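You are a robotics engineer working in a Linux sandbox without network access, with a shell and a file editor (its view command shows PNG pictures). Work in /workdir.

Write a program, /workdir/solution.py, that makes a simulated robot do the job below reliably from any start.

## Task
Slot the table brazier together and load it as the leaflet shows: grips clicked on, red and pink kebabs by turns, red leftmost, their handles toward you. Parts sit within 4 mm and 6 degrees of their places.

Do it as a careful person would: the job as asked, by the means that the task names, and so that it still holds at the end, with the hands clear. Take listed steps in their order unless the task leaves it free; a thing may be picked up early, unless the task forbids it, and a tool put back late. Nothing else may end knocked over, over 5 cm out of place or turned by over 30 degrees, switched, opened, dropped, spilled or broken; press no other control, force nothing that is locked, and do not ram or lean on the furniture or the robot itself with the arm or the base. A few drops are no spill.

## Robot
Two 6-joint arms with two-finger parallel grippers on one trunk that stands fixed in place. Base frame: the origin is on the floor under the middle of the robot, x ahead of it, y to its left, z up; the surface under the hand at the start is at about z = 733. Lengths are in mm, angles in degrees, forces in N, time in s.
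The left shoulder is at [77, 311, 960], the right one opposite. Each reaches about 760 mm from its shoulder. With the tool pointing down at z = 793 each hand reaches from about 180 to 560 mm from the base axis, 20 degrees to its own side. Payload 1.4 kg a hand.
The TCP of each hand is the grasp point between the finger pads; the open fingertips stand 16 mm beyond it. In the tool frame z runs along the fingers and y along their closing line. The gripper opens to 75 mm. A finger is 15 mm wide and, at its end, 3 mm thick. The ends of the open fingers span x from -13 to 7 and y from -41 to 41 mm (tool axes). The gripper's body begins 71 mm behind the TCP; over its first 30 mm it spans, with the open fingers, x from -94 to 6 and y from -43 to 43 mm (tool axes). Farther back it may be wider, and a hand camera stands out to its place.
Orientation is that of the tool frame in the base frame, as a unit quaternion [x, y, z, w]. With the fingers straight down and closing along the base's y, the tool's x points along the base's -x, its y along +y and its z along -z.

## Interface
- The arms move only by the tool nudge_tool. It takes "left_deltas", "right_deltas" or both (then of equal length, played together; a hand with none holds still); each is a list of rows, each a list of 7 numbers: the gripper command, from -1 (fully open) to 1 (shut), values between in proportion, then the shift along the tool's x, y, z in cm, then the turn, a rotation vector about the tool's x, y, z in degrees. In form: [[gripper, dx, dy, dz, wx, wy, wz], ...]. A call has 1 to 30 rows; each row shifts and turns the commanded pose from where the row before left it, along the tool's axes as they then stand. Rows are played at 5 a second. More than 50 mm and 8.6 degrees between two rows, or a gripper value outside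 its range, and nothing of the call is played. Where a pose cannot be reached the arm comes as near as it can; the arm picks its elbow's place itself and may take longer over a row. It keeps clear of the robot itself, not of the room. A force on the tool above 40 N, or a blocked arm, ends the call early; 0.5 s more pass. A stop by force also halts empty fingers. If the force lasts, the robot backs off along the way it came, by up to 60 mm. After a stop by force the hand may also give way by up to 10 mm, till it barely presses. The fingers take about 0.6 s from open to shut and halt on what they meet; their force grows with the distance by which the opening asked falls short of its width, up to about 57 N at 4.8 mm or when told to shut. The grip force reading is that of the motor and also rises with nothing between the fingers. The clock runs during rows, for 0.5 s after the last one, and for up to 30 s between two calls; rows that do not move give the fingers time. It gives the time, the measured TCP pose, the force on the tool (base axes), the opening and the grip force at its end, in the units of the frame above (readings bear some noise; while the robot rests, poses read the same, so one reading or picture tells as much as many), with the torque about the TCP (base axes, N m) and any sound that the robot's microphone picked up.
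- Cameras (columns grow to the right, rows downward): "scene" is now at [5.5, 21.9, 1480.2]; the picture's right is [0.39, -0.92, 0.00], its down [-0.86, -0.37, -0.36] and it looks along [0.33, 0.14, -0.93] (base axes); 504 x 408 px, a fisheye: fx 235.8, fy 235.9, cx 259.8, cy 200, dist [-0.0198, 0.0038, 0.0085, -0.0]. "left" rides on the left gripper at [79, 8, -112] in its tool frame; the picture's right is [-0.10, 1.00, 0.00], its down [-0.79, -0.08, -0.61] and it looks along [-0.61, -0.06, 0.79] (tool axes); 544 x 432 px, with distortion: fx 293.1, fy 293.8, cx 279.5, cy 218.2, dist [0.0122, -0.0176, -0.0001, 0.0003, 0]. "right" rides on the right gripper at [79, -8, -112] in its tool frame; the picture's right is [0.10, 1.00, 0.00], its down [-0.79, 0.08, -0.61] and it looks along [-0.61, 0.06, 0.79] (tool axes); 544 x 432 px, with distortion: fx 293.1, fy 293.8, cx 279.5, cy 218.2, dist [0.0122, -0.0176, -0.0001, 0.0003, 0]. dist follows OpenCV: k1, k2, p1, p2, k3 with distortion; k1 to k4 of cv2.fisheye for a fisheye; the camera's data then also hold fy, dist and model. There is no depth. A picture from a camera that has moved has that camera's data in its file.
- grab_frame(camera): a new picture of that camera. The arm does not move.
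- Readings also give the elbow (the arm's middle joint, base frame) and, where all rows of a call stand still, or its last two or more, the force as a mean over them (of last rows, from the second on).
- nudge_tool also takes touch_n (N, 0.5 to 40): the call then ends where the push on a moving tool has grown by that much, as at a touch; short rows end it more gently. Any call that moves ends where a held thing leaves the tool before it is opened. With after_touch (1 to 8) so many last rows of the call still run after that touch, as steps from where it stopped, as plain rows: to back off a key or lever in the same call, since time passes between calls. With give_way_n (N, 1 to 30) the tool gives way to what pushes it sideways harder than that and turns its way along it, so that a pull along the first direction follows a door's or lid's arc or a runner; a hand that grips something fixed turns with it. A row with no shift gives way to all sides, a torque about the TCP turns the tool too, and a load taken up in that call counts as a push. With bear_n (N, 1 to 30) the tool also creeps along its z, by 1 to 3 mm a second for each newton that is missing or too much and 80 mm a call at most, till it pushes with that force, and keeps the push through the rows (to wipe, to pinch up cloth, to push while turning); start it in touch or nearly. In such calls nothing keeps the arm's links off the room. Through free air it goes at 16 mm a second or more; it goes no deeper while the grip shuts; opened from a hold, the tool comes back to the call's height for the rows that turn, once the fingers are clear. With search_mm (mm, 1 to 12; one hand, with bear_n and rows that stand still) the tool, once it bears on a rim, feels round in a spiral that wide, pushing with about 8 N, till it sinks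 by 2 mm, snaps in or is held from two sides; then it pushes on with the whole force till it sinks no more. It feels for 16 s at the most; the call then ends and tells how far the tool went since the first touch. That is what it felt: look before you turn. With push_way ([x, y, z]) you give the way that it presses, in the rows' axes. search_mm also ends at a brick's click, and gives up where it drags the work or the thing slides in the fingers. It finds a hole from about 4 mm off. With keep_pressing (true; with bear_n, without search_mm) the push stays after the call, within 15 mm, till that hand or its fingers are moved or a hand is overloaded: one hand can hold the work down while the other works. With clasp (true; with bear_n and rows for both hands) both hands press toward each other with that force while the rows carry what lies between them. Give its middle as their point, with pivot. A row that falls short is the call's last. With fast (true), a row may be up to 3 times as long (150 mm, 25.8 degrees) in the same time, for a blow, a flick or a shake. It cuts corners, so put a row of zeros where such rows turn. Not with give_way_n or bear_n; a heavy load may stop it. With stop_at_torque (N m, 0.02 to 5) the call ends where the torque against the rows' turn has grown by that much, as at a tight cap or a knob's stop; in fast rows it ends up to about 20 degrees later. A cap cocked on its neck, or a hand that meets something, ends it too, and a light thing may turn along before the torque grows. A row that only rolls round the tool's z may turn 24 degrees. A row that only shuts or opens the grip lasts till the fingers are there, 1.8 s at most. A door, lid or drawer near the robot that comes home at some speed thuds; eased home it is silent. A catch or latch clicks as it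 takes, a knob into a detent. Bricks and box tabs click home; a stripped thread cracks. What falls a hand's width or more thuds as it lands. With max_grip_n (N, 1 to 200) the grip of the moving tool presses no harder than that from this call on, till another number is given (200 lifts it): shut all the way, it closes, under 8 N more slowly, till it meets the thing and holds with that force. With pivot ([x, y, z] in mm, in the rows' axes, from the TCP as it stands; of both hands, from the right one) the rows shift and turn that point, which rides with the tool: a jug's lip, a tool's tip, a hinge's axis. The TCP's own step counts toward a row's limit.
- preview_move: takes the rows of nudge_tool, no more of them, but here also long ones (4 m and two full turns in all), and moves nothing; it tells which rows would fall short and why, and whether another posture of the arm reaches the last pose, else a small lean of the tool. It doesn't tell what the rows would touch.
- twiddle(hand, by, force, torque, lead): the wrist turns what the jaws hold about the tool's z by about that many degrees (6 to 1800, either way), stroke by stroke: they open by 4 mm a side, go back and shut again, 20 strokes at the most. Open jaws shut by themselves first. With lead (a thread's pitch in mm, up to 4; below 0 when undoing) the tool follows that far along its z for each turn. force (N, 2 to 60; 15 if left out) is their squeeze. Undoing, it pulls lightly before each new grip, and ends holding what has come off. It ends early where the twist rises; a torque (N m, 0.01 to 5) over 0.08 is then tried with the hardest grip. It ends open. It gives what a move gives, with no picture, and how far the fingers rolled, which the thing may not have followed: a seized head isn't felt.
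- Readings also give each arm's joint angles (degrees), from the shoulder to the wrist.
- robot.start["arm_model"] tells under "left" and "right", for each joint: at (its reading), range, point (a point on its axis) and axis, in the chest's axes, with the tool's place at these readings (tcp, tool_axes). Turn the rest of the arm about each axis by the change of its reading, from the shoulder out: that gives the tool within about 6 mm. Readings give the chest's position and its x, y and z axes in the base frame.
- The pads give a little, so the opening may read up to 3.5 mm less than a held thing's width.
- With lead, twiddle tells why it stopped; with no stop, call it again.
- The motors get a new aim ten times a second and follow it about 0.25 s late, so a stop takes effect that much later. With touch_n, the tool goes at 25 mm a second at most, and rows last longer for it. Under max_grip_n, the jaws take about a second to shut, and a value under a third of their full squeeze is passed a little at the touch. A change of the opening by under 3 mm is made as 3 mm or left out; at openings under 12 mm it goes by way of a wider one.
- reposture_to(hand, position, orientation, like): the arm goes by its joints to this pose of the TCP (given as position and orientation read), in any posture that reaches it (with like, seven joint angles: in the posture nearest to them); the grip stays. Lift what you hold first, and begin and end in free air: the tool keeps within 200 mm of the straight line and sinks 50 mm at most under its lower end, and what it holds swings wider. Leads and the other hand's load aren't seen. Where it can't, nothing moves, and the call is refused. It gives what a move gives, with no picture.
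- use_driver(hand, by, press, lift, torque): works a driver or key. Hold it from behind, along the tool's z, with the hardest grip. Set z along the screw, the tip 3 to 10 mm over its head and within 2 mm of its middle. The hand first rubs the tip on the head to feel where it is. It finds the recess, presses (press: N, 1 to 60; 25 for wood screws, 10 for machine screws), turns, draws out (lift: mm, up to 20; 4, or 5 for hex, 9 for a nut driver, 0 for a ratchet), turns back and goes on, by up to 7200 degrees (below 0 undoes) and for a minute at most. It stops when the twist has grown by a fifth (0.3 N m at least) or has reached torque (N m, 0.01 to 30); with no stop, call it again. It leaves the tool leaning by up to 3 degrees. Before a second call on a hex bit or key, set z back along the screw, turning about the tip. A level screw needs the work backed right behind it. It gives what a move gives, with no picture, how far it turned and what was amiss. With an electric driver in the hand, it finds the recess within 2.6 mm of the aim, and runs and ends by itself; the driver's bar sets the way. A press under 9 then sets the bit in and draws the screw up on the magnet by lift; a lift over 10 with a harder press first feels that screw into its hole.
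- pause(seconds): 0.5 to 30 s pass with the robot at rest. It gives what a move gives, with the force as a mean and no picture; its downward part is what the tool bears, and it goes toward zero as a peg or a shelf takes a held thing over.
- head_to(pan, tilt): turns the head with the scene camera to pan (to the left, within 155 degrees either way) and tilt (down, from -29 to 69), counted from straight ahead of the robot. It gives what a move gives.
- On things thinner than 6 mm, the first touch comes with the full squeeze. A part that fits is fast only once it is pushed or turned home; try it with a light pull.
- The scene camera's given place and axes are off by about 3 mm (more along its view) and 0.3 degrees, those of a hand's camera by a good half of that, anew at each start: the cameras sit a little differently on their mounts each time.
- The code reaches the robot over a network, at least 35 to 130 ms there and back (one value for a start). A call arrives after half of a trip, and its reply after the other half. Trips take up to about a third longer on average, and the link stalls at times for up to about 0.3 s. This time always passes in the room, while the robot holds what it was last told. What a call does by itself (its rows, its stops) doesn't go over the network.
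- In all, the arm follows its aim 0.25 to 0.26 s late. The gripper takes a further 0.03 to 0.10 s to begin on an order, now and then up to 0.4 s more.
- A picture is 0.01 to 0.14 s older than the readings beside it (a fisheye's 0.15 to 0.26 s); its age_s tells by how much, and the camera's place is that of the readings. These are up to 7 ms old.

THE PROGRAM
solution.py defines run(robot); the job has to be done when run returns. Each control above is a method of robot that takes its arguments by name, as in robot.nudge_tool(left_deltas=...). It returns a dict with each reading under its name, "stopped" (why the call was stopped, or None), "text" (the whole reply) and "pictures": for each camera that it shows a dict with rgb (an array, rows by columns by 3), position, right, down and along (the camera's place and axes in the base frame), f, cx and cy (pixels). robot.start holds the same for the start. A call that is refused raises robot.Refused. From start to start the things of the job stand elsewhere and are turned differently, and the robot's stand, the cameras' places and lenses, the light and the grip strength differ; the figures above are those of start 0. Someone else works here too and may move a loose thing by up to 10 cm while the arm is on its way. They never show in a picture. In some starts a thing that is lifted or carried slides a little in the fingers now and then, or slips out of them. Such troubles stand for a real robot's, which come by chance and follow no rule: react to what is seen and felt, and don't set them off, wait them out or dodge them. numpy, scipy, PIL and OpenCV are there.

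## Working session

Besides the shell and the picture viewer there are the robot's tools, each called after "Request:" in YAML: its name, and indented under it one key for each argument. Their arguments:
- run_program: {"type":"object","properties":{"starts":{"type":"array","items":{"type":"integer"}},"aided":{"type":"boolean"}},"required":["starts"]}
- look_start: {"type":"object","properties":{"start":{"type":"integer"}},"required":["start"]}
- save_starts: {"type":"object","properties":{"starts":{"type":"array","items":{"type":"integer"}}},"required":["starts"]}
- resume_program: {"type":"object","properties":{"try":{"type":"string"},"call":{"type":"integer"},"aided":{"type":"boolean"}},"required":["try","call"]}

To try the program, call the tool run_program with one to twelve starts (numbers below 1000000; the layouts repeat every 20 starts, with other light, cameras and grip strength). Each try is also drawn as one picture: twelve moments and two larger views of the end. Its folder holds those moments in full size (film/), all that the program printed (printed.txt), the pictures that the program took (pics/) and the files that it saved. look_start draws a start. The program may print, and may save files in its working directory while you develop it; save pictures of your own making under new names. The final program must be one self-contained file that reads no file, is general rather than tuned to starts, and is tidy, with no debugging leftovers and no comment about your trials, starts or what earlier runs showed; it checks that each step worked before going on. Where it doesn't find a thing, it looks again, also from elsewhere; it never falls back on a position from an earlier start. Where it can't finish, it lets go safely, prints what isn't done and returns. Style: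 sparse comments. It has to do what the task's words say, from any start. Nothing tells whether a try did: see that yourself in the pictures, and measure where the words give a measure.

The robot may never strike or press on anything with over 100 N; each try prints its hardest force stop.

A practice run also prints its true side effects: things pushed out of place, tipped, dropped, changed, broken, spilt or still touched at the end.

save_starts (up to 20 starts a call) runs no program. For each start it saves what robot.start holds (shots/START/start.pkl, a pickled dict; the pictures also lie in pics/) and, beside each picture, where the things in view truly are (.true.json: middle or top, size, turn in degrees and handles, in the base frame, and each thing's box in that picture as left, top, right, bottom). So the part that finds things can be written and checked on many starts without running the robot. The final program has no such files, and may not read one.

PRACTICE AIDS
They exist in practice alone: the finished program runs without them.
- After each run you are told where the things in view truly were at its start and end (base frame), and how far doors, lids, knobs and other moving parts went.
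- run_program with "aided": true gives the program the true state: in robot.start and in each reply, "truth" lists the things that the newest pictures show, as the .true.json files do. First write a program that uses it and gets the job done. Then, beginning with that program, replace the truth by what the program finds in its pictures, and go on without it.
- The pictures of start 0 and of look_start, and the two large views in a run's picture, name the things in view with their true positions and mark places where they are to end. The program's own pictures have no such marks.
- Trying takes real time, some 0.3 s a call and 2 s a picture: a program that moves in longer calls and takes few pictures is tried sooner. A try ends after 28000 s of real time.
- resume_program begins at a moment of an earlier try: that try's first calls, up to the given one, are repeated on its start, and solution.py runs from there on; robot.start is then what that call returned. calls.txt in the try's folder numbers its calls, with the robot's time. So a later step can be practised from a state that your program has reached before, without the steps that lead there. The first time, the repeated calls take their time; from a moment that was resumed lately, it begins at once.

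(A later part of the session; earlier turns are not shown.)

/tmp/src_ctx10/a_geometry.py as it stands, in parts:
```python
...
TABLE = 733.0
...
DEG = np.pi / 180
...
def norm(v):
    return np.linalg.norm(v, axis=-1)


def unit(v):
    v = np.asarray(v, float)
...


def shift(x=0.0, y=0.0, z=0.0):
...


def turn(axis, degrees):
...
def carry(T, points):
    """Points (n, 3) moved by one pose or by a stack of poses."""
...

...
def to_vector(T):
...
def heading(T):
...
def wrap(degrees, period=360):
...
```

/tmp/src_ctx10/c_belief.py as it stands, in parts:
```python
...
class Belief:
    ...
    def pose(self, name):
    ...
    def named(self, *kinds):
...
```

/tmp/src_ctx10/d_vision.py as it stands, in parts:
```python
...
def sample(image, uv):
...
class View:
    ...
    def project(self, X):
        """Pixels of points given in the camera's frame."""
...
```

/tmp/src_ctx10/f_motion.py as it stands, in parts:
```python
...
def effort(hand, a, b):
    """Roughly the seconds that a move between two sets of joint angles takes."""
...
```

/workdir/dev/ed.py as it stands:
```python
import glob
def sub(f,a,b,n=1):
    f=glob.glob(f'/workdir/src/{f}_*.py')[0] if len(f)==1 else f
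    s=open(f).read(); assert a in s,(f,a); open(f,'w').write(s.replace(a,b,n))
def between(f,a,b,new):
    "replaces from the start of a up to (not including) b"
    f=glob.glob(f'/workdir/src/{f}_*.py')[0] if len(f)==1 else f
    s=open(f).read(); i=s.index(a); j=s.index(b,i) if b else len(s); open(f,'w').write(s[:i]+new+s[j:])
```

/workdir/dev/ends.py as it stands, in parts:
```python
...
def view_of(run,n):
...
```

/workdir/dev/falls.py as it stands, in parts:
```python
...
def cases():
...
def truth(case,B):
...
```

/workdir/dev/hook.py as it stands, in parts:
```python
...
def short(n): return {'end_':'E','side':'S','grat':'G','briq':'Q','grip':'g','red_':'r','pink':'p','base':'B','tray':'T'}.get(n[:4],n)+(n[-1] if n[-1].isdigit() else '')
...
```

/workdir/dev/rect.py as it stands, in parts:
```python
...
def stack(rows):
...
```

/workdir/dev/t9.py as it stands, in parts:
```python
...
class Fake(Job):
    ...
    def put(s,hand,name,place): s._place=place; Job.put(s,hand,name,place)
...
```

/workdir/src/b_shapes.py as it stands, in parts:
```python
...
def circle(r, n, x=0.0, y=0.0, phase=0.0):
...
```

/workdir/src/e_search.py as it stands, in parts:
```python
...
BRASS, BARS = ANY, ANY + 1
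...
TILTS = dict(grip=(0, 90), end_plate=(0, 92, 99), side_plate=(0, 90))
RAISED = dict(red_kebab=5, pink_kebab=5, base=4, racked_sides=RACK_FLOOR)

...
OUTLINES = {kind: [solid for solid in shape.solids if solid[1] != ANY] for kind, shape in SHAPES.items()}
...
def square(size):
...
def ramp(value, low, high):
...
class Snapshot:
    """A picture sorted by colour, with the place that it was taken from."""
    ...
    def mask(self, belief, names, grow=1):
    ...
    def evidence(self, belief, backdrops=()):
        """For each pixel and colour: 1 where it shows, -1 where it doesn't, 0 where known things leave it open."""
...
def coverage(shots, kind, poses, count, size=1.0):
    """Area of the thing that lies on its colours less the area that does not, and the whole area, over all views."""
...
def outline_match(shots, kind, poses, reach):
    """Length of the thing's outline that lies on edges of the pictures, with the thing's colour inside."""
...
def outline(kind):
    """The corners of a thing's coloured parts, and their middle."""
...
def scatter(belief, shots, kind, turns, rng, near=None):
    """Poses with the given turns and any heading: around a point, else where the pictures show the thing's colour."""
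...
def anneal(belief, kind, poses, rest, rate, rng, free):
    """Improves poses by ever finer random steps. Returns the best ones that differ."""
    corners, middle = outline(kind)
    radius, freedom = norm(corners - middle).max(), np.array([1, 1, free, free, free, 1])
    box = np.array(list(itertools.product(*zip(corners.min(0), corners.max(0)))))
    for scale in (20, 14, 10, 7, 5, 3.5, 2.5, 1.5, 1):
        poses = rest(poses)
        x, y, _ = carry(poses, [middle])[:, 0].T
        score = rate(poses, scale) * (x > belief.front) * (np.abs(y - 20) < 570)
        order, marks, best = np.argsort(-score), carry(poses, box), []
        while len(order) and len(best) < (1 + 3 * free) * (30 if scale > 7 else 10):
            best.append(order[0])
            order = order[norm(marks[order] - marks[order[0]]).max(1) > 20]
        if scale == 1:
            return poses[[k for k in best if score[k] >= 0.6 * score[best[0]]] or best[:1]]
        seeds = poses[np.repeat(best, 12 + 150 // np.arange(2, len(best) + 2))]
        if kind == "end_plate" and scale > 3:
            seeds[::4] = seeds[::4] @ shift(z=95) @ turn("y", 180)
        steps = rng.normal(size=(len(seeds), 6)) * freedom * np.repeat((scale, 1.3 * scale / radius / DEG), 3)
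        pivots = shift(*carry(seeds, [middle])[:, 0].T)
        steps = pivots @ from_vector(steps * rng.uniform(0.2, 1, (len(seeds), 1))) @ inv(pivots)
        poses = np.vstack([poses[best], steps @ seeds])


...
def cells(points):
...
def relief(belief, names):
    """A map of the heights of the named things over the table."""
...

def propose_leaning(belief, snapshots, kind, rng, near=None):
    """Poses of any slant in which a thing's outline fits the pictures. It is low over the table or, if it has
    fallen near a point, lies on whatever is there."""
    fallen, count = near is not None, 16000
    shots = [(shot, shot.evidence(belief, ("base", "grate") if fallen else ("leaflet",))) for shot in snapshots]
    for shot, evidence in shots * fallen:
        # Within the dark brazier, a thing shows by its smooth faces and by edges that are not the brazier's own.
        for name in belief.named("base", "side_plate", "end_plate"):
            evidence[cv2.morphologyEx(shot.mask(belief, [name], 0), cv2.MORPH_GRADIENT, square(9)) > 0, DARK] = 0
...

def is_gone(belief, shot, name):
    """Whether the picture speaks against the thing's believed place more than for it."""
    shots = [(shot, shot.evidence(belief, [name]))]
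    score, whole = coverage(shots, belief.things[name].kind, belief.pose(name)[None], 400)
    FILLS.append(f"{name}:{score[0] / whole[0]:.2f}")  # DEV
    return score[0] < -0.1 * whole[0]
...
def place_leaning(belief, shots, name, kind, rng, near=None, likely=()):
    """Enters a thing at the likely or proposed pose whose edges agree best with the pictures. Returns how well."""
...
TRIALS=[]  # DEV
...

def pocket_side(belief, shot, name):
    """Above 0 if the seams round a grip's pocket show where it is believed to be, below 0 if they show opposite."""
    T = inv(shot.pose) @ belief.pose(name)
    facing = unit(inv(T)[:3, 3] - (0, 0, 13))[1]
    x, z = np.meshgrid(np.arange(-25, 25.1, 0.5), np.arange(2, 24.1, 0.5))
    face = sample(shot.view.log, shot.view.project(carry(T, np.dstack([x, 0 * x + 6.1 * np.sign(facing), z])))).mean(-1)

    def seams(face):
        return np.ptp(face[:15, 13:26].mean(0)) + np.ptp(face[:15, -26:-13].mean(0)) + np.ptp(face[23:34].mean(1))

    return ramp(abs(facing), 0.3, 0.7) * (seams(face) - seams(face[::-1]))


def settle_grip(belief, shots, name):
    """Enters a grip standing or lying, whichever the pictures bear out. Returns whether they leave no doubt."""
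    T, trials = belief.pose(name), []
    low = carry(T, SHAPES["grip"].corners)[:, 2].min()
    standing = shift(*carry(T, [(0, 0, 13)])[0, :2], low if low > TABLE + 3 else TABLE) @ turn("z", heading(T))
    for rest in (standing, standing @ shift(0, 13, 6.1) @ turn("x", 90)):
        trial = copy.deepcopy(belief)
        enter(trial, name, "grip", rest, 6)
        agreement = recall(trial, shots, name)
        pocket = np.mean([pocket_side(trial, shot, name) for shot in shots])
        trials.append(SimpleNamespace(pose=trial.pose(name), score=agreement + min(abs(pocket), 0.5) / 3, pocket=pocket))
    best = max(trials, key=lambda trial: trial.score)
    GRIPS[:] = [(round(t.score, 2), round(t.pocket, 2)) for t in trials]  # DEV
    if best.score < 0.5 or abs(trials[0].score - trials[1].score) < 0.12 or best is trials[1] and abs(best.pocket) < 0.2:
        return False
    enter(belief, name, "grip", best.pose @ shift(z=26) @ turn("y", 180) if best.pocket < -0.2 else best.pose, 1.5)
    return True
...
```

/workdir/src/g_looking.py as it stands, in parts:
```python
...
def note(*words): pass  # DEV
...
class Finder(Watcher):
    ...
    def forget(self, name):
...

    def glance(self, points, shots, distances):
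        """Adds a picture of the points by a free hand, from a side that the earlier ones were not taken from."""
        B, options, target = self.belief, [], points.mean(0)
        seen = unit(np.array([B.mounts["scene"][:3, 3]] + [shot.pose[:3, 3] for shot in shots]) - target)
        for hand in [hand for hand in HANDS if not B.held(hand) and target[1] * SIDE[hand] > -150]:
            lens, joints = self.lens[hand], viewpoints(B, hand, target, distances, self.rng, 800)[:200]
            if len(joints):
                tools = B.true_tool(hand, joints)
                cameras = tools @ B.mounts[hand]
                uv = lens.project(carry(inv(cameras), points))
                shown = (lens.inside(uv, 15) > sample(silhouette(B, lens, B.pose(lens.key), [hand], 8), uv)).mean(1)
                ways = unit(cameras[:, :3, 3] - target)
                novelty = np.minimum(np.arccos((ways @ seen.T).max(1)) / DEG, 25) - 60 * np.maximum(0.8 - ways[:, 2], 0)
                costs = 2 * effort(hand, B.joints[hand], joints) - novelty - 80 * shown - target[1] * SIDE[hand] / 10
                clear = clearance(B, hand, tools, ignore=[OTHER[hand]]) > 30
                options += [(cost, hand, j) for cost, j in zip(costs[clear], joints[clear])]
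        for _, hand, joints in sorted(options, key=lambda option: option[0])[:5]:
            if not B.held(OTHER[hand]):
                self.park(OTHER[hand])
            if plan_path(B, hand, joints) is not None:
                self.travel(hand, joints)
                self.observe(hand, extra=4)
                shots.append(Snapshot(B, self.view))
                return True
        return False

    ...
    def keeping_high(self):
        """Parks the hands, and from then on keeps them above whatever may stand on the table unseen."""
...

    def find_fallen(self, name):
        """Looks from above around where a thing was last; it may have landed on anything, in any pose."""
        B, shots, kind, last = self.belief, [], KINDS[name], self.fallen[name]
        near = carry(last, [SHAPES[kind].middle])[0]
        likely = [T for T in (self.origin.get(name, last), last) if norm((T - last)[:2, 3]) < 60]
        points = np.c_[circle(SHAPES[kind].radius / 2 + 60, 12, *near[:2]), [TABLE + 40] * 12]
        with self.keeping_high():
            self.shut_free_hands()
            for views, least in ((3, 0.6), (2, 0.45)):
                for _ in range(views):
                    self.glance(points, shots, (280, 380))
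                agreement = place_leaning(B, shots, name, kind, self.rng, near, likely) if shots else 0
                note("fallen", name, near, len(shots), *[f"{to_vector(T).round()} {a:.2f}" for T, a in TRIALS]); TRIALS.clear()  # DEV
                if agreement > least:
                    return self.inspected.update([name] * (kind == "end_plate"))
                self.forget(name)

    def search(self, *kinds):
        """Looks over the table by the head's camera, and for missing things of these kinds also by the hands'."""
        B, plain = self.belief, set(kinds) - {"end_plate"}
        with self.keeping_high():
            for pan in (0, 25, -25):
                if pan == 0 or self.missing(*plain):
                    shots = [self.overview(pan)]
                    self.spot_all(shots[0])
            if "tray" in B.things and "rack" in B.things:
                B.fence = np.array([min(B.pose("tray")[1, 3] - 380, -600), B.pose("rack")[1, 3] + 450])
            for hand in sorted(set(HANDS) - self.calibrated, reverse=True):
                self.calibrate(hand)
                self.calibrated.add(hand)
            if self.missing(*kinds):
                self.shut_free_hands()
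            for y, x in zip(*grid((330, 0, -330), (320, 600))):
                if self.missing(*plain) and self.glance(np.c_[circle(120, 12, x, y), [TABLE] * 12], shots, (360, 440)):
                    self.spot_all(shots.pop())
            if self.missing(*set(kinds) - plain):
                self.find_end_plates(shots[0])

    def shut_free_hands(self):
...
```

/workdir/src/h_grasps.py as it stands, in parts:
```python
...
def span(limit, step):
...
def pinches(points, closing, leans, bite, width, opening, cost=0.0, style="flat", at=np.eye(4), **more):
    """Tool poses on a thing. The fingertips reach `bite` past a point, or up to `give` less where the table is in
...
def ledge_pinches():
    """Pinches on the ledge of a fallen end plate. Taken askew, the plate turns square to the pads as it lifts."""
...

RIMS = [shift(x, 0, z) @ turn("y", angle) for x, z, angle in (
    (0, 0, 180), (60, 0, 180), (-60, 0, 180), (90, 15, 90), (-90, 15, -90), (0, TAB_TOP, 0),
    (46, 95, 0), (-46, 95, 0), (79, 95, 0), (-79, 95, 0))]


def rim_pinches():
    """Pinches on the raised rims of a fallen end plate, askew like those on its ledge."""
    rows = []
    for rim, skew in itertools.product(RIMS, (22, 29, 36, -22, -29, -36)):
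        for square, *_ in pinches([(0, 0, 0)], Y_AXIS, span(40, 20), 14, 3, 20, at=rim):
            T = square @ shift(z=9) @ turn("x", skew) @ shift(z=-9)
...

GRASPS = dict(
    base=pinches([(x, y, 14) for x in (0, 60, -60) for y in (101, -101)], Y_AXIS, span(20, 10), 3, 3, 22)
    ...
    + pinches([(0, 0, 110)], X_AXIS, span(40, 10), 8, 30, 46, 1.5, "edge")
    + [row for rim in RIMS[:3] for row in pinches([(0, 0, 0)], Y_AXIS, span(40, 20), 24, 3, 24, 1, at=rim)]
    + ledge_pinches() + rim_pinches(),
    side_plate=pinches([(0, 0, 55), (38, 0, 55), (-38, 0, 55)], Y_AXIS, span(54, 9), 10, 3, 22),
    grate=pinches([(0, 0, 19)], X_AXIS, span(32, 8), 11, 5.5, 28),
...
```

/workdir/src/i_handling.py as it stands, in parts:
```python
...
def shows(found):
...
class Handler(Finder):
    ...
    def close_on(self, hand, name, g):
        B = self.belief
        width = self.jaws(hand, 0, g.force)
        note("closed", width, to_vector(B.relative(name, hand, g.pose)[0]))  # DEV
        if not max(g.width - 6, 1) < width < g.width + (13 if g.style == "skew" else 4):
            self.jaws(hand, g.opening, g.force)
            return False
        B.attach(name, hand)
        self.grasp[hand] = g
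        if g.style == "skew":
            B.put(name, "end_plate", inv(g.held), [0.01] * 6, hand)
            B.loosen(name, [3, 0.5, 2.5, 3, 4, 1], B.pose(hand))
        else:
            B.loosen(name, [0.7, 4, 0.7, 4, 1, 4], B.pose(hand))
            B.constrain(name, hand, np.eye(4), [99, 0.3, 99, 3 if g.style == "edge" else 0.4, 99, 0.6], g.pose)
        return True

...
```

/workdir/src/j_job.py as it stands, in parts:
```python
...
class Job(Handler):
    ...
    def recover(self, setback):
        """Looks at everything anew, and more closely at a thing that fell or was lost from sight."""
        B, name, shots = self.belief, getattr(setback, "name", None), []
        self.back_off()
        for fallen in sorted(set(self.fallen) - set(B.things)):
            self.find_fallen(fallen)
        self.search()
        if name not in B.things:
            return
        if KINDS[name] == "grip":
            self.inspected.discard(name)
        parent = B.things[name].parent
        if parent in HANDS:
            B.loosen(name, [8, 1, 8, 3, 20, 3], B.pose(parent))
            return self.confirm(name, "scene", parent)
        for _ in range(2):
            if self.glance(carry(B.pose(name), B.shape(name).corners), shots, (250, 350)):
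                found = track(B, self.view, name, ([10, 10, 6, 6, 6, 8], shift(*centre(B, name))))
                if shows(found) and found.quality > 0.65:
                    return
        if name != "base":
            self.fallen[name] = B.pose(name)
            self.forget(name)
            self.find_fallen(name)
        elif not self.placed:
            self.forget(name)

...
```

```bash
cd /workdir/dev; python3 lg.py 046_start50 484 492 | cut -c1-170; cat > t50.py <<'EOF'
from falls import *
C=cases(); i=int(sys.argv[1]); run,ns,name,near,_=C[i]; kind=name.rstrip('123')
shots=[]
for n in ns:
    B,v=view_of(run,n); shots.append(Snapshot(B,v))
ims=[]
for s in shots[:3]:
    ev=s.evidence(B,('base','grate'))[...,OUTLINES[kind][-1][1]]
    ims.append(cv2.resize(np.dstack([np.clip(-ev,0,1),np.clip(ev,0,1),ev*0])[::-1,::-1]*255,None,fx=.7,fy=.7))
cv2.imwrite('/workdir/v/o.png',np.hstack(ims)[...,::-1].astype('u1'))
EOF
python3 t50.py 9; sed -n 108,140p ../src/b_shapes.py; grep -n "MASS" -A2 ../src/b_shapes.py ../src/c_belief.py | head
```

```text
  placed [1.1 0. 0.1 -0.7 0. 0.1]
CK 484 p1 clock 816 t=903
  choose ('right', 'pink_kebab3') edge [-48.4 0. 6.7 0. 132. 0. ] 6.9
  at grasp [-1.8 0. -1.6]
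  closed 23.2 [-1. -0.3 -0.2 0.1 -0.2 0.3]
        s.block((-144, 144), sorted((a * 98.5, a * 102.5)), (5.5, 17.3), DARK)
        s.block(sorted((a * 146, a * 150)), (-96, 96), (5.5, 17.3), DARK)
        for b in (1, -1):
            x0, x1 = a * END_X - 8, a * END_X + 8
            s.block((x0, x1), sorted((b * 70, b * 97)), (FLOOR, 29), ANY)
            for x, out in ((x0, -1), (x1, 1)):
                s.line((x, b * 70, 29), (x, b * 97, 29), ((out, 0, 0), UP), ANY, (25, 4))
            s.line((x0, b * 97, 29), (x1, b * 97, 29), ((0, b, 0), UP), ANY, (25, 4))
    s.slack = 1.3
    s.prism(rounded(150, 102.5, 10), (10, 15), DARK, ends=(0,))
    return s.finish(20)


def end_plate_shape():
    s = Shape()
    s.prism(mirrored([(90, 0), (90, 91), (86, 95), (70, 95), (67, 92), (67, 60), (63, 60), (63, 92), (60, 95),
                      (15, 95), (15, 121), (11, TAB_TOP)]), (-1.5, 1.5), DARK, UPRIGHT)
    for xs, zs in [((-90, 90), (0, 60)), ((-63, 63), (60, 95)), ((67, 90), (60, 95)), ((-90, -67), (60, 95)),
                   ((-15, 15), (95, TAB_TOP))]:
        s.block(xs, (-1.5, 1.5), zs, DARK)
    s.block((-45, 45), (-16, 16), (LEDGE - 4, LEDGE), DARK, edges=True)
    return s.finish()


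def side_plate_shape():
    s = Shape()
    half = [(117, 0), (120, 3), (120, 30), (124, 30), (124, 3), (127, 0), (140, 0), (140, 71), (136, 75)]
    for x in NOTCHES[:2:-1]:
        half += [(x + 9, 75), (x + 6, NOTCH), (x - 6, NOTCH), (x - 9, 75)]
    s.prism(mirrored(half), (-1.5, 1.5), ANY, UPRIGHT)
    for x in range(-90, 91, 30):
        s.prism(circle(4.5, 8, x, 28)[::-1], (-1.5, 1.5), ANY, UPRIGHT)
    for xs, zs in [((-120, 120), (0, 30)), ((124, 140), (0, 30)), ((-140, -124), (0, 30)), ((-140, 140), (30, NOTCH))]:
../src/c_belief.py:10:MASS = dict(end_plate=(0.45, (0, 0, 47)), side_plate=(0.45, (0, 0, 37)), grate=(0.45, (0, 0, 3)),
../src/c_belief.py-11-            briquette=(0.07, (0, 0, 0)), red_kebab=(0.08, (-10, 0, 0)), pink_kebab=(0.08, (-10, 0, 0)))
../src/c_belief.py-12-
--
../src/c_belief.py:64:            mass, point = MASS.get(thing.kind, (0, (0, 0, 0)))
../src/c_belief.py-65-            masses.append((5, mass, carry(frames[6] @ thing.local, [point])[..., 0, :]))
../src/c_belief.py-66-        out = np.zeros_like(joints)
```

View /workdir/v/o.png

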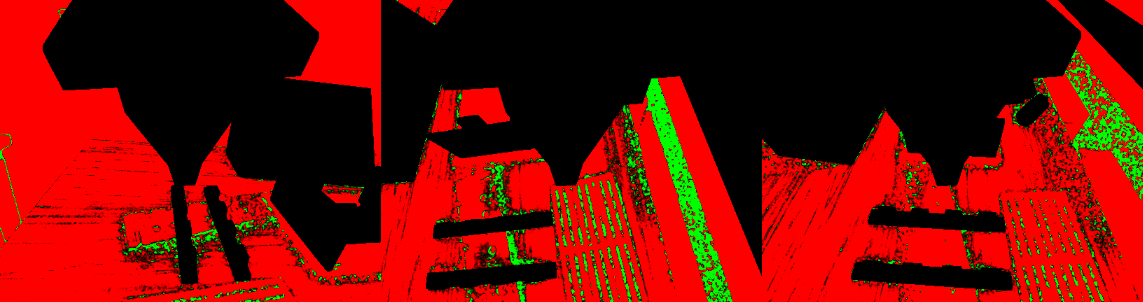

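```bash
cd /workdir/dev; python3 - <<'EOF'
from ed import *
between('e','def propose_leaning(','def is_gone','''def fallen_evidence(belief, shot):
    """The evidence for a thing that may lie in the brazier or on the rack."""
    evidence = shot.evidence(belief, ("base", "grate", "rack"))
    # Within the dark brazier, a thing shows by its smooth faces and by edges that are not the brazier's own.
    for name in belief.named("base", "side_plate", "end_plate"):
        evidence[cv2.morphologyEx(shot.mask(belief, [name], 0), cv2.MORPH_GRADIENT, square(9)) > 0, DARK] = 0
    grain = cv2.erode(cv2.blur(np.hypot(*np.gradient(shot.smooth[..., 0])), (5, 5)), square(7))
    evidence[..., DARK] -= 1.3 * np.maximum(evidence[..., DARK], 0) * ramp(grain, 0.02, 0.036)
    # Bare metal mirrors the room, so it may have any colour but that of the known things.
    evidence[..., BRASS] = (shot.hidden | shot.mask(belief, set(belief.things) - {"base", "rack"}, 3)) == 0
    return evidence


def propose_leaning(belief, snapshots, kind, rng, near=None):
    """Poses of any slant in which a thing's outline fits the pictures. It is low over the table or, if it has
    fallen near a point, lies on whatever is there."""
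    fallen, count = near is not None, 16000
    shots = [(shot, fallen_evidence(belief, shot) if fallen else shot.evidence(belief, ["leaflet"]))
             for shot in snapshots]
    heights = relief(belief, set(belief.things) - {"leaflet"} if fallen else ())
    points = SHAPES[kind].skin if fallen else outline(kind)[0]

    def rest(poses):
        X = carry(poses, points[::len(points) // 200 + 1])
        low = (X[..., 2] - TABLE - np.maximum(sample(heights, cells(X)) - 5, 0)).min(1)
        lift = low if len(poses) < count else rng.normal(0, 15, count)
        return shift(z=np.clip(lift, 0, 8 if fallen else 30) - low) @ poses

    def rate(poses, scale):
        fill = np.divide(*coverage(shots, kind, poses, 120))
        reach = np.clip(scale / 2, 2, 10 if "plate" in kind else 4)
        return outline_match(shots, kind, poses, reach) * ramp(fill, -0.2 * fallen, 0.8)

    roll, pitch = rng.normal(0, rng.choice((0, 8, 25), (2, count)))
    turns = turn("y", pitch * fallen) @ turn("x", rng.choice(TILTS.get(kind, [0]), count) + roll)
    poses = anneal(belief, kind, scatter(belief, shots, kind, turns, rng, near), rest, rate, rng, True)
    # A briquette is the same on each of its six faces; how a kebab is rolled hardly shows.
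    roll = np.arctan2(poses[:, 2, 1], poses[:, 2, 2]) / DEG
    return poses @ turn("x", wrap(roll, 60) - roll if kind == "briquette" else -roll * ("kebab" in kind))


''')
sub('e','''        if kind == "end_plate" and scale > 3:
            seeds[::4] = seeds[::4] @ shift(z=95) @ turn("y", 180)''','''        if kind in FLIPS and scale > 3:
            seeds[::4] = seeds[::4] @ shift(z=FLIPS[kind]) @ turn("y", 180)''')
sub('e','RAISED = dict(','FLIPS = dict(end_plate=95, side_plate=75)\nRAISED = dict(')
EOF
cat > t51.py <<'EOF'
from falls import *
C=cases()
for i in map(int,sys.argv[1:]):
    run,ns,name,near,_=C[i]; kind=name.rstrip('123'); shots=[]
    for n in ns:
        B,v=view_of(run,n); shots.append(Snapshot(B,v))
    tr=truth(C[i],B); t=time.time(); TRIALS.clear()
    a=place_leaning(B,shots,name,kind,np.random.default_rng(int(os.environ.get('SEED',0))),near)
    m=carry(B.pose(name),[SHAPES[kind].middle])[0]
    print(i,short(name),len(ns),tr and (tr['centre'],tr['yaw'],tr['tilt']),'BAD' if tr and norm(m-tr['centre'])>13 else 'ok',*[f"{carry(T,[SHAPES[kind].middle])[0].round()} {heading(T):.0f} z{T[2,2]:.1f} {a:.2f}" for T,a in TRIALS],f'{time.time()-t:.0f}s',sep='|')
EOF
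grep -n "def wrap" -A3 ../src/a_geometry.py; python3 t51.py 9 10 | sed 's/\.0,/,/g; s/\. / /g'
```

```text
97:def wrap(degrees, period=360):
98-    return (degrees + period / 2) % period - period / 2
99-
100-
9|S2|3|([467, 333, 758.0], -75, 90)|ok|[470 336 758.] 105 z0.0 0.81|4s
10|S2|5|([467, 333, 758.0], -75, 90)|ok|[471 337 758.] 105 z-0.0 0.84|6s
```

```bash
cd /workdir/dev; cat > t52.py <<'EOF'
from falls import *
def slot(B,shot,name):
    T=inv(shot.pose)@B.pose(name); facing=unit(inv(T)[:3,3]-(0,0,13))[2]
    x,y=np.meshgrid(np.arange(-11,11.1,1),np.arange(-5,5.1,0.5))
    face=sample(shot.view.log,shot.view.project(carry(T,np.dstack([x,y,0*x+13+12.6*np.sign(facing)])))).mean((1,2))
    k=face[5:-5].argmin()+5
    return facing,min(face[:k].max(),face[k:].max())-face[k]
for f in sorted(glob.glob('/workdir/runs/04[3-6]*/dev.log')):
    run=os.path.dirname(f); ns=[]
    for l in open(f):
        m=re.match(r'  \[(\d+)\] [LR]',l)
        if m: ns.append(int(m[1]))
        m=re.match(r'\s+pocket (\w+)',l)
        if m:
            shots=[]
            for n in ns[-2:]:
                B,v=view_of(run,n); shots.append(Snapshot(B,v))
            ok=settle_grip(B,shots,m[1]); T=B.pose(m[1])
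            if T[2,2]>0.5 or '046' in run: print(run[-11:],m[1],ok,'up %.0f'%T[2,2],*['(%.1f %.2f s%.2f)'%(*slot(B,s,m[1]),pocket_side(B,s,m[1])) for s in shots])
EOF
python3 t52.py
```

```text
043_start31 grip2 True up 1 (1.0 0.09 s0.00) (0.8 0.07 s0.46)
043_start34 grip2 True up 1 (0.9 0.10 s0.13) (1.0 0.09 s0.00)
043_start78 grip2 True up 1 (0.9 0.06 s-0.00) (1.0 0.08 s0.00)
044_start21 grip2 True up 1 (0.9 0.06 s0.06) (1.0 0.11 s0.00)
044_start35 grip2 True up 1 (0.9 0.15 s0.03) (1.0 0.05 s0.00)
044_start76 grip1 False up 1 (0.9 0.09 s-0.00) (0.9 0.07 s0.00)
044_start76 grip2 True up 1 (1.0 0.06 s-0.00) (0.9 0.08 s0.10)
046_start45 grip1 True up -0 (-0.1 -0.01 s0.81) (0.3 0.01 s0.81)
046_start45 grip2 True up 0 (0.3 -0.00 s0.64) (-0.2 -0.01 s0.94)
046_start45 grip2 True up 1 (0.9 1.46 s-0.05) (0.8 1.94 s-0.19)
046_start50 grip1 True up -0 (-0.1 0.01 s0.79) (0.4 -0.00 s0.81)
046_start50 grip2 True up -0 (-0.5 1.08 s0.76) (-0.5 0.97 s0.74)
046_start73 grip1 True up -0 (0.3 0.03 s0.79) (0.1 0.01 s0.77)
046_start73 grip2 True up 1 (0.9 0.09 s0.00) (0.8 0.05 s0.00)
046_start73 grip2 True up 1 (1.0 0.06 s0.00) (0.8 0.07 s0.33)
046_start79 grip1 True up 0 (-0.1 0.01 s0.71) (0.0 0.00 s0.75)
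046_start79 grip2 True up 1 (0.9 0.06 s0.00) (0.9 0.10 s0.00)
```

```bash
cd /workdir/dev; python3 - <<'EOF'
from ed import *
between('e','def pocket_side(','def settle_grip','''def pocket_side(belief, shot, name):
    """Above 0 if a grip's pocket, or the seams round it, show on the side where it is believed to be, else below."""
    T = inv(shot.pose) @ belief.pose(name)
    _, front, top = unit(inv(T)[:3, 3] - (0, 0, 13))

    def patch(xs, ys, zs):
        points = np.stack(np.meshgrid(xs, ys, zs, indexing="ij"), -1).squeeze()
        return sample(shot.view.log, shot.view.project(carry(T, points))).mean(-1).T

    def seams(face):
        return np.ptp(face[:15, 13:26].mean(0)) + np.ptp(face[:15, -26:-13].mean(0)) + np.ptp(face[23:34].mean(1))

    face = patch(np.arange(-25, 25.1, 0.5), 6.1 * np.sign(front), np.arange(2, 24.1, 0.5))
    end = patch(np.arange(-11, 11.1), np.arange(-5, 5.1, 0.5), 13 + 12.6 * np.sign(top)).mean(1)
    mouth = ramp(min(end[:7].max(), end[-7:].max()) - end[5:-5].min(), 0.3, 1)
    return ramp(abs(front), 0.3, 0.7) * (seams(face) - seams(face[::-1])) - top * mouth


''')
sub('h','''RIMS = [shift(x, 0, z) @ turn("y", angle) for x, z, angle in (
    (0, 0, 180), (60, 0, 180), (-60, 0, 180), (90, 15, 90), (-90, 15, -90), (0, TAB_TOP, 0),
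    (46, 95, 0), (-46, 95, 0), (79, 95, 0), (-79, 95, 0))]


def rim_pinches():
    """Pinches on the raised rims of a fallen end plate, askew like those on its ledge."""
    rows = []
    for rim, skew in itertools.product(RIMS, (22, 29, 36, -22, -29, -36)):
''','''def rims(*places):
    return [shift(x, 0, z) @ turn("y", angle) for x, z, angle in places]


FEET = rims((0, 0, 180), (60, 0, 180), (-60, 0, 180))
END_RIMS = rims((90, 15, 90), (-90, 15, -90), (0, TAB_TOP, 0), (46, 95, 0), (-46, 95, 0), (79, 95, 0), (-79, 95, 0))
TEETH = rims(*[(x, 75, 0) for x in span(76, 38)])


def rim_pinches(places):
    """Pinches on the raised rims of a fallen plate, askew like those on a ledge."""
    rows = []
    for rim, skew in itertools.product(places, (22, 29, 36, -22, -29, -36)):
''')
sub('h','''    + [row for rim in RIMS[:3] for row in pinches([(0, 0, 0)], Y_AXIS, span(40, 20), 24, 3, 24, 1, at=rim)]
    + ledge_pinches() + rim_pinches(),
    side_plate=pinches([(0, 0, 55), (38, 0, 55), (-38, 0, 55)], Y_AXIS, span(54, 9), 10, 3, 22),''','''    + FOOT_PINCHES + ledge_pinches() + rim_pinches(FEET + END_RIMS),
    side_plate=pinches([(0, 0, 55), (38, 0, 55), (-38, 0, 55)], Y_AXIS, span(54, 9), 10, 3, 22)
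    + FOOT_PINCHES + rim_pinches(FEET + TEETH),''')
sub('h','GRASPS = dict(','''FOOT_PINCHES = [row for rim in FEET for row in pinches([(0, 0, 0)], Y_AXIS, span(40, 20), 24, 3, 24, 1, at=rim)]
GRASPS = dict(''')
sub('i','B.put(name, "end_plate", inv(g.held)','B.put(name, KINDS[name], inv(g.held)')
sub('g','def glance(self, points, shots, distances):','def glance(self, points, shots, distances, steep=0.8):')
sub('g','''                novelty = np.minimum(np.arccos((ways @ seen.T).max(1)) / DEG, 25) - 60 * np.maximum(0.8 - ways[:, 2], 0)
                costs = 2 * effort(hand, B.joints[hand], joints) - novelty - 80 * shown - target[1] * SIDE[hand] / 10
''','''                novelty = np.minimum(np.arccos((ways @ seen.T).max(1)) / DEG, 25)
                costs = 2 * effort(hand, B.joints[hand], joints) - novelty - 80 * shown - target[1] * SIDE[hand] / 10
                costs += 12 * np.maximum(steep - ways[:, 2], 0) / (1 - steep)
''')
between('g','    def find_fallen(','    def search(','''    def find_fallen(self, name):
        """Looks from above around where a thing was last, and where the head's camera has since taken it to be.
        It may have landed on anything, in any pose."""
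        B, kind = self.belief, KINDS[name]
        guesses = [self.fallen[name]] + [B.pose(name)] if name in B.things else [self.fallen[name]]
        last, guess = (carry(T, [SHAPES[kind].middle])[0] for T in (guesses[0], guesses[-1]))
        likely = guesses[1:] + [T for T in [self.origin.get(name)] if T is not None and norm((T - guesses[0])[:2, 3]) < 60]
        shots = []
        with self.keeping_high():
            self.shut_free_hands()
            for near, views in ((guess if norm(guess - last) < 400 else last, 3), (last, 2)):
                self.forget(name)
                for _ in range(views):
                    points = np.c_[circle(SHAPES[kind].radius / 2 + 60, 12, *near[:2]), [TABLE + 40] * 12]
                    self.glance(points, shots, (280, 380), 0.93)
                agreement = place_leaning(B, shots, name, kind, self.rng, near, likely) if shots else 0
                note("fallen", name, near, len(shots), *[f"{to_vector(T).round()} {a:.2f}" for T, a in TRIALS]); TRIALS.clear()  # DEV
                if agreement > 0.66 - 0.03 * len(shots):
                    return self.inspected.update([name] * (kind == "end_plate"))
        self.forget(name)

''')
sub('j','''        for fallen in sorted(set(self.fallen) - set(B.things)):
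            self.find_fallen(fallen)
        self.search()
''','''        strays = sorted(set(self.fallen) - set(B.things))
        self.search()
        for stray in strays:
            self.find_fallen(stray)
''')
EOF
python3 t52.py | cut -c1-100 | tail -11; cat t9.py; sed -n 1,200p mock.py | head -90
```

```text
044_start76 grip2 True up 1 (1.0 0.06 s-0.00) (0.9 0.08 s0.10)
046_start45 grip1 True up -0 (-0.1 -0.01 s0.81) (0.3 0.01 s0.81)
046_start45 grip2 True up 0 (0.3 -0.00 s0.64) (-0.2 -0.01 s0.94)
046_start45 grip2 True up -1 (-0.9 1.46 s0.93) (-0.8 1.94 s1.03)
046_start50 grip1 True up -0 (-0.1 0.01 s0.79) (0.4 -0.00 s0.81)
046_start50 grip2 True up -0 (-0.5 1.08 s1.26) (-0.5 0.97 s1.26)
046_start73 grip1 True up -0 (0.3 0.03 s0.79) (0.1 0.01 s0.77)
046_start73 grip2 True up 1 (0.9 0.09 s0.00) (0.8 0.05 s0.00)
046_start73 grip2 True up 1 (1.0 0.06 s0.00) (0.8 0.07 s0.33)
046_start79 grip1 True up 0 (-0.1 0.01 s0.71) (0.0 0.00 s0.75)
046_start79 grip2 True up 1 (0.9 0.06 s0.00) (0.9 0.10 s0.00)
# whole job on the kinematic mock
from mock import *
import i_handling,j_job
from j_job import *
D=truths(); V='-v' in sys.argv
class Fake(Job):
    def observe(s,c,focus=(),extra=3): s.pics+=1; return {n:SimpleNamespace(ok=True,moved=False,seen=99,quality=1,step=0) for n in focus}
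    def close_on(s,hand,name,g):
        s.robot.w[hand]=g.width; s.asked[hand]=g.width; s.grasp[hand]=g; s.belief.put(name,s.belief.things[name].kind,inv(g.held),[.1]*6,hand); s.story+=hand[0].upper(); return True
    def lead(s,hand,j): return j*0
    def aim_camera(s,*a,**k): return False
    view=None
    def check(s): pass
    def press(s,h): return True
    def let_go(s,hand,name,parent=None):
        Job.let_go(s,hand,name,parent)
        if parent: s.belief.things[name].local=s.belief.relative(s._place.on,'base')[0]@s._place.pose; s.story+=f'{s._place.spot[1]} '
        else: s.story+='_'
    def put(s,hand,name,place): s._place=place; Job.put(s,hand,name,place)
if V: i_handling.note=j_job.note=lambda *a:print('>>',*a) if a[0] in('choose','put','relay','slide') else None
for s in [int(a) for a in sys.argv[1:] if a[0]!='-']:
    R=Fake(Mock(s)); B=R.belief; truth_things(B,D[s]); R.pics=0; R.story=''; t=time.time(); R.calibrated=set(HANDS); R.inspected=set(B.things)
    try:
        for k in HANDS: R.park(k)
        for k in range(70):
            if R.step(): break
        else: R.story+='LOOP'
    except Exception as e:
        R.story+=f' !!{e!r}'
        if V:
            from t12 import why
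            P=next(filter(None,map(R.places,STAGES))); k=P[0].stage.kind
            for h in HANDS:
                for n in R.at_hand(k):
                    if not B.things[n].parent: print('pick',n); why(B,h,n,B.pose(n),grasps_at(h,k,B.pose(n)),top=3)
                for p in P: print('seat'); why(B,h,n,B.pose('base')@p.pose,grasps(k),p.stage.rise,4)
    print(s,B.pose('base')[:2,3],round(wrap(heading(B.pose('base'))-90,180)),R.story,f'calls {R.robot.n} pics {R.pics} {time.time()-t:.0f}s',flush=True)
# kinematic stand-in for the robot: rows are played exactly, pictures are not looked at
from hook import *
import hook,re
def truths():
    D={}
    for l in open('/workdir/truths.txt'):
        if l.startswith('---'): cur=int(l.split()[1]); D[cur]=[]; continue
        m=re.match(r'\s+(.*?) \[(.*?)\] \[(.*?)\] (\S+) (\S+)',l)
        D[cur].append(dict(name=m[1],centre=eval(m[2]),size=eval(m[3]),yaw=float(m[4]),tilt=float(m[5])))
    return D
class Mock:
    Refused=RuntimeError
    def __init__(s,start):
        s.start=pickle.load(open(f'/workdir/shots/{start}/start.pkl','rb')); s.n=0; s.rows=0
        s.T={h:tool_of(s.start,h) for h in HANDS}; s.w={h:75. for h in HANDS}; s.width=lambda h:0
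    def reply(s):
        r=dict(stopped=None,text='',clock=s.rows/5)
        for h in HANDS:
            r.update({h+'_position':s.T[h][:3,3].copy(),h+'_orientation':Rotation.from_matrix(s.T[h][:3,:3]).as_quat(),h+'_grip_width':s.w[h],h+'_wrist_force':[0,0,0],h+'_gripper_force':0})
        return r
    def nudge_tool(s,**kw):
        s.n+=1
        for h in HANDS:
            for r in kw.get(h+'_deltas',[]):
                v=np.array(r[1:])*(10,10,10,1,1,1); assert norm(v[:3])<=50 and norm(v[3:])<=8.6,v
                s.T[h]=s.T[h]@from_vector(v); s.w[h]=max((1-r[0])*37.5,s.width(h)); s.rows+=1
        return s.reply()
    def head_to(s,**kw): s.n+=1; return s.reply()
    def pause(s,**kw): s.n+=1; return s.reply()
```

```bash
cd /workdir; wc -l src/*.py; ls; ls runs | tail -20; cat dev/m20.sh; cat dev/go.sh
```

```text
   160 src/a_geometry.py
   248 src/b_shapes.py
   175 src/c_belief.py
   252 src/d_vision.py
   398 src/e_search.py
   287 src/f_motion.py
   258 src/g_looking.py
   199 src/h_grasps.py
   251 src/i_handling.py
   474 src/j_job.py
  2702 total
bak
dev
pics
runs
shots
solution.py
src
start0
truths.txt
v
042_start58
043_start31
043_start34
043_start56
043_start78
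044_start21
044_start30
044_start35
044_start47
044_start57
044_start76
045_start30
046_start45
046_start50
046_start54
046_start62
046_start66
046_start68
046_start73
046_start79
(OMP_NUM_THREADS=1 timeout 550 python3 t9.py 0 1 2 3 4 5 6 7 8 9 > /tmp/a.txt 2>&1 &  OMP_NUM_THREADS=1 timeout 550 python3 t9.py 10 11 12 13 14 15 16 17 18 19 > /tmp/b.txt 2>&1; wait); cat /tmp/a.txt /tmp/b.txt | cut -c1-200
#!/bin/bash
# usage: go.sh [run ck [steps]]  -> writes the dev driver as solution.py
cd /workdir; cp dev/driver.py solution.py
if [ -n "$2" ]; then sed -i "s/^RESUME=None/RESUME=('$(basename runs/$1*)',$2)/" solution.py; fi
if [ -n "$3" ]; then sed -i "s/^STEPS=999/STEPS=$3/" solution.py; fi
grep -E "^(RESUME|STEPS)" solution.py
if [ -n "$DROPS" ]; then sed -i "s/^DROPS={}/DROPS=dict($DROPS)/" solution.py; grep ^DROPS solution.py; fi
```

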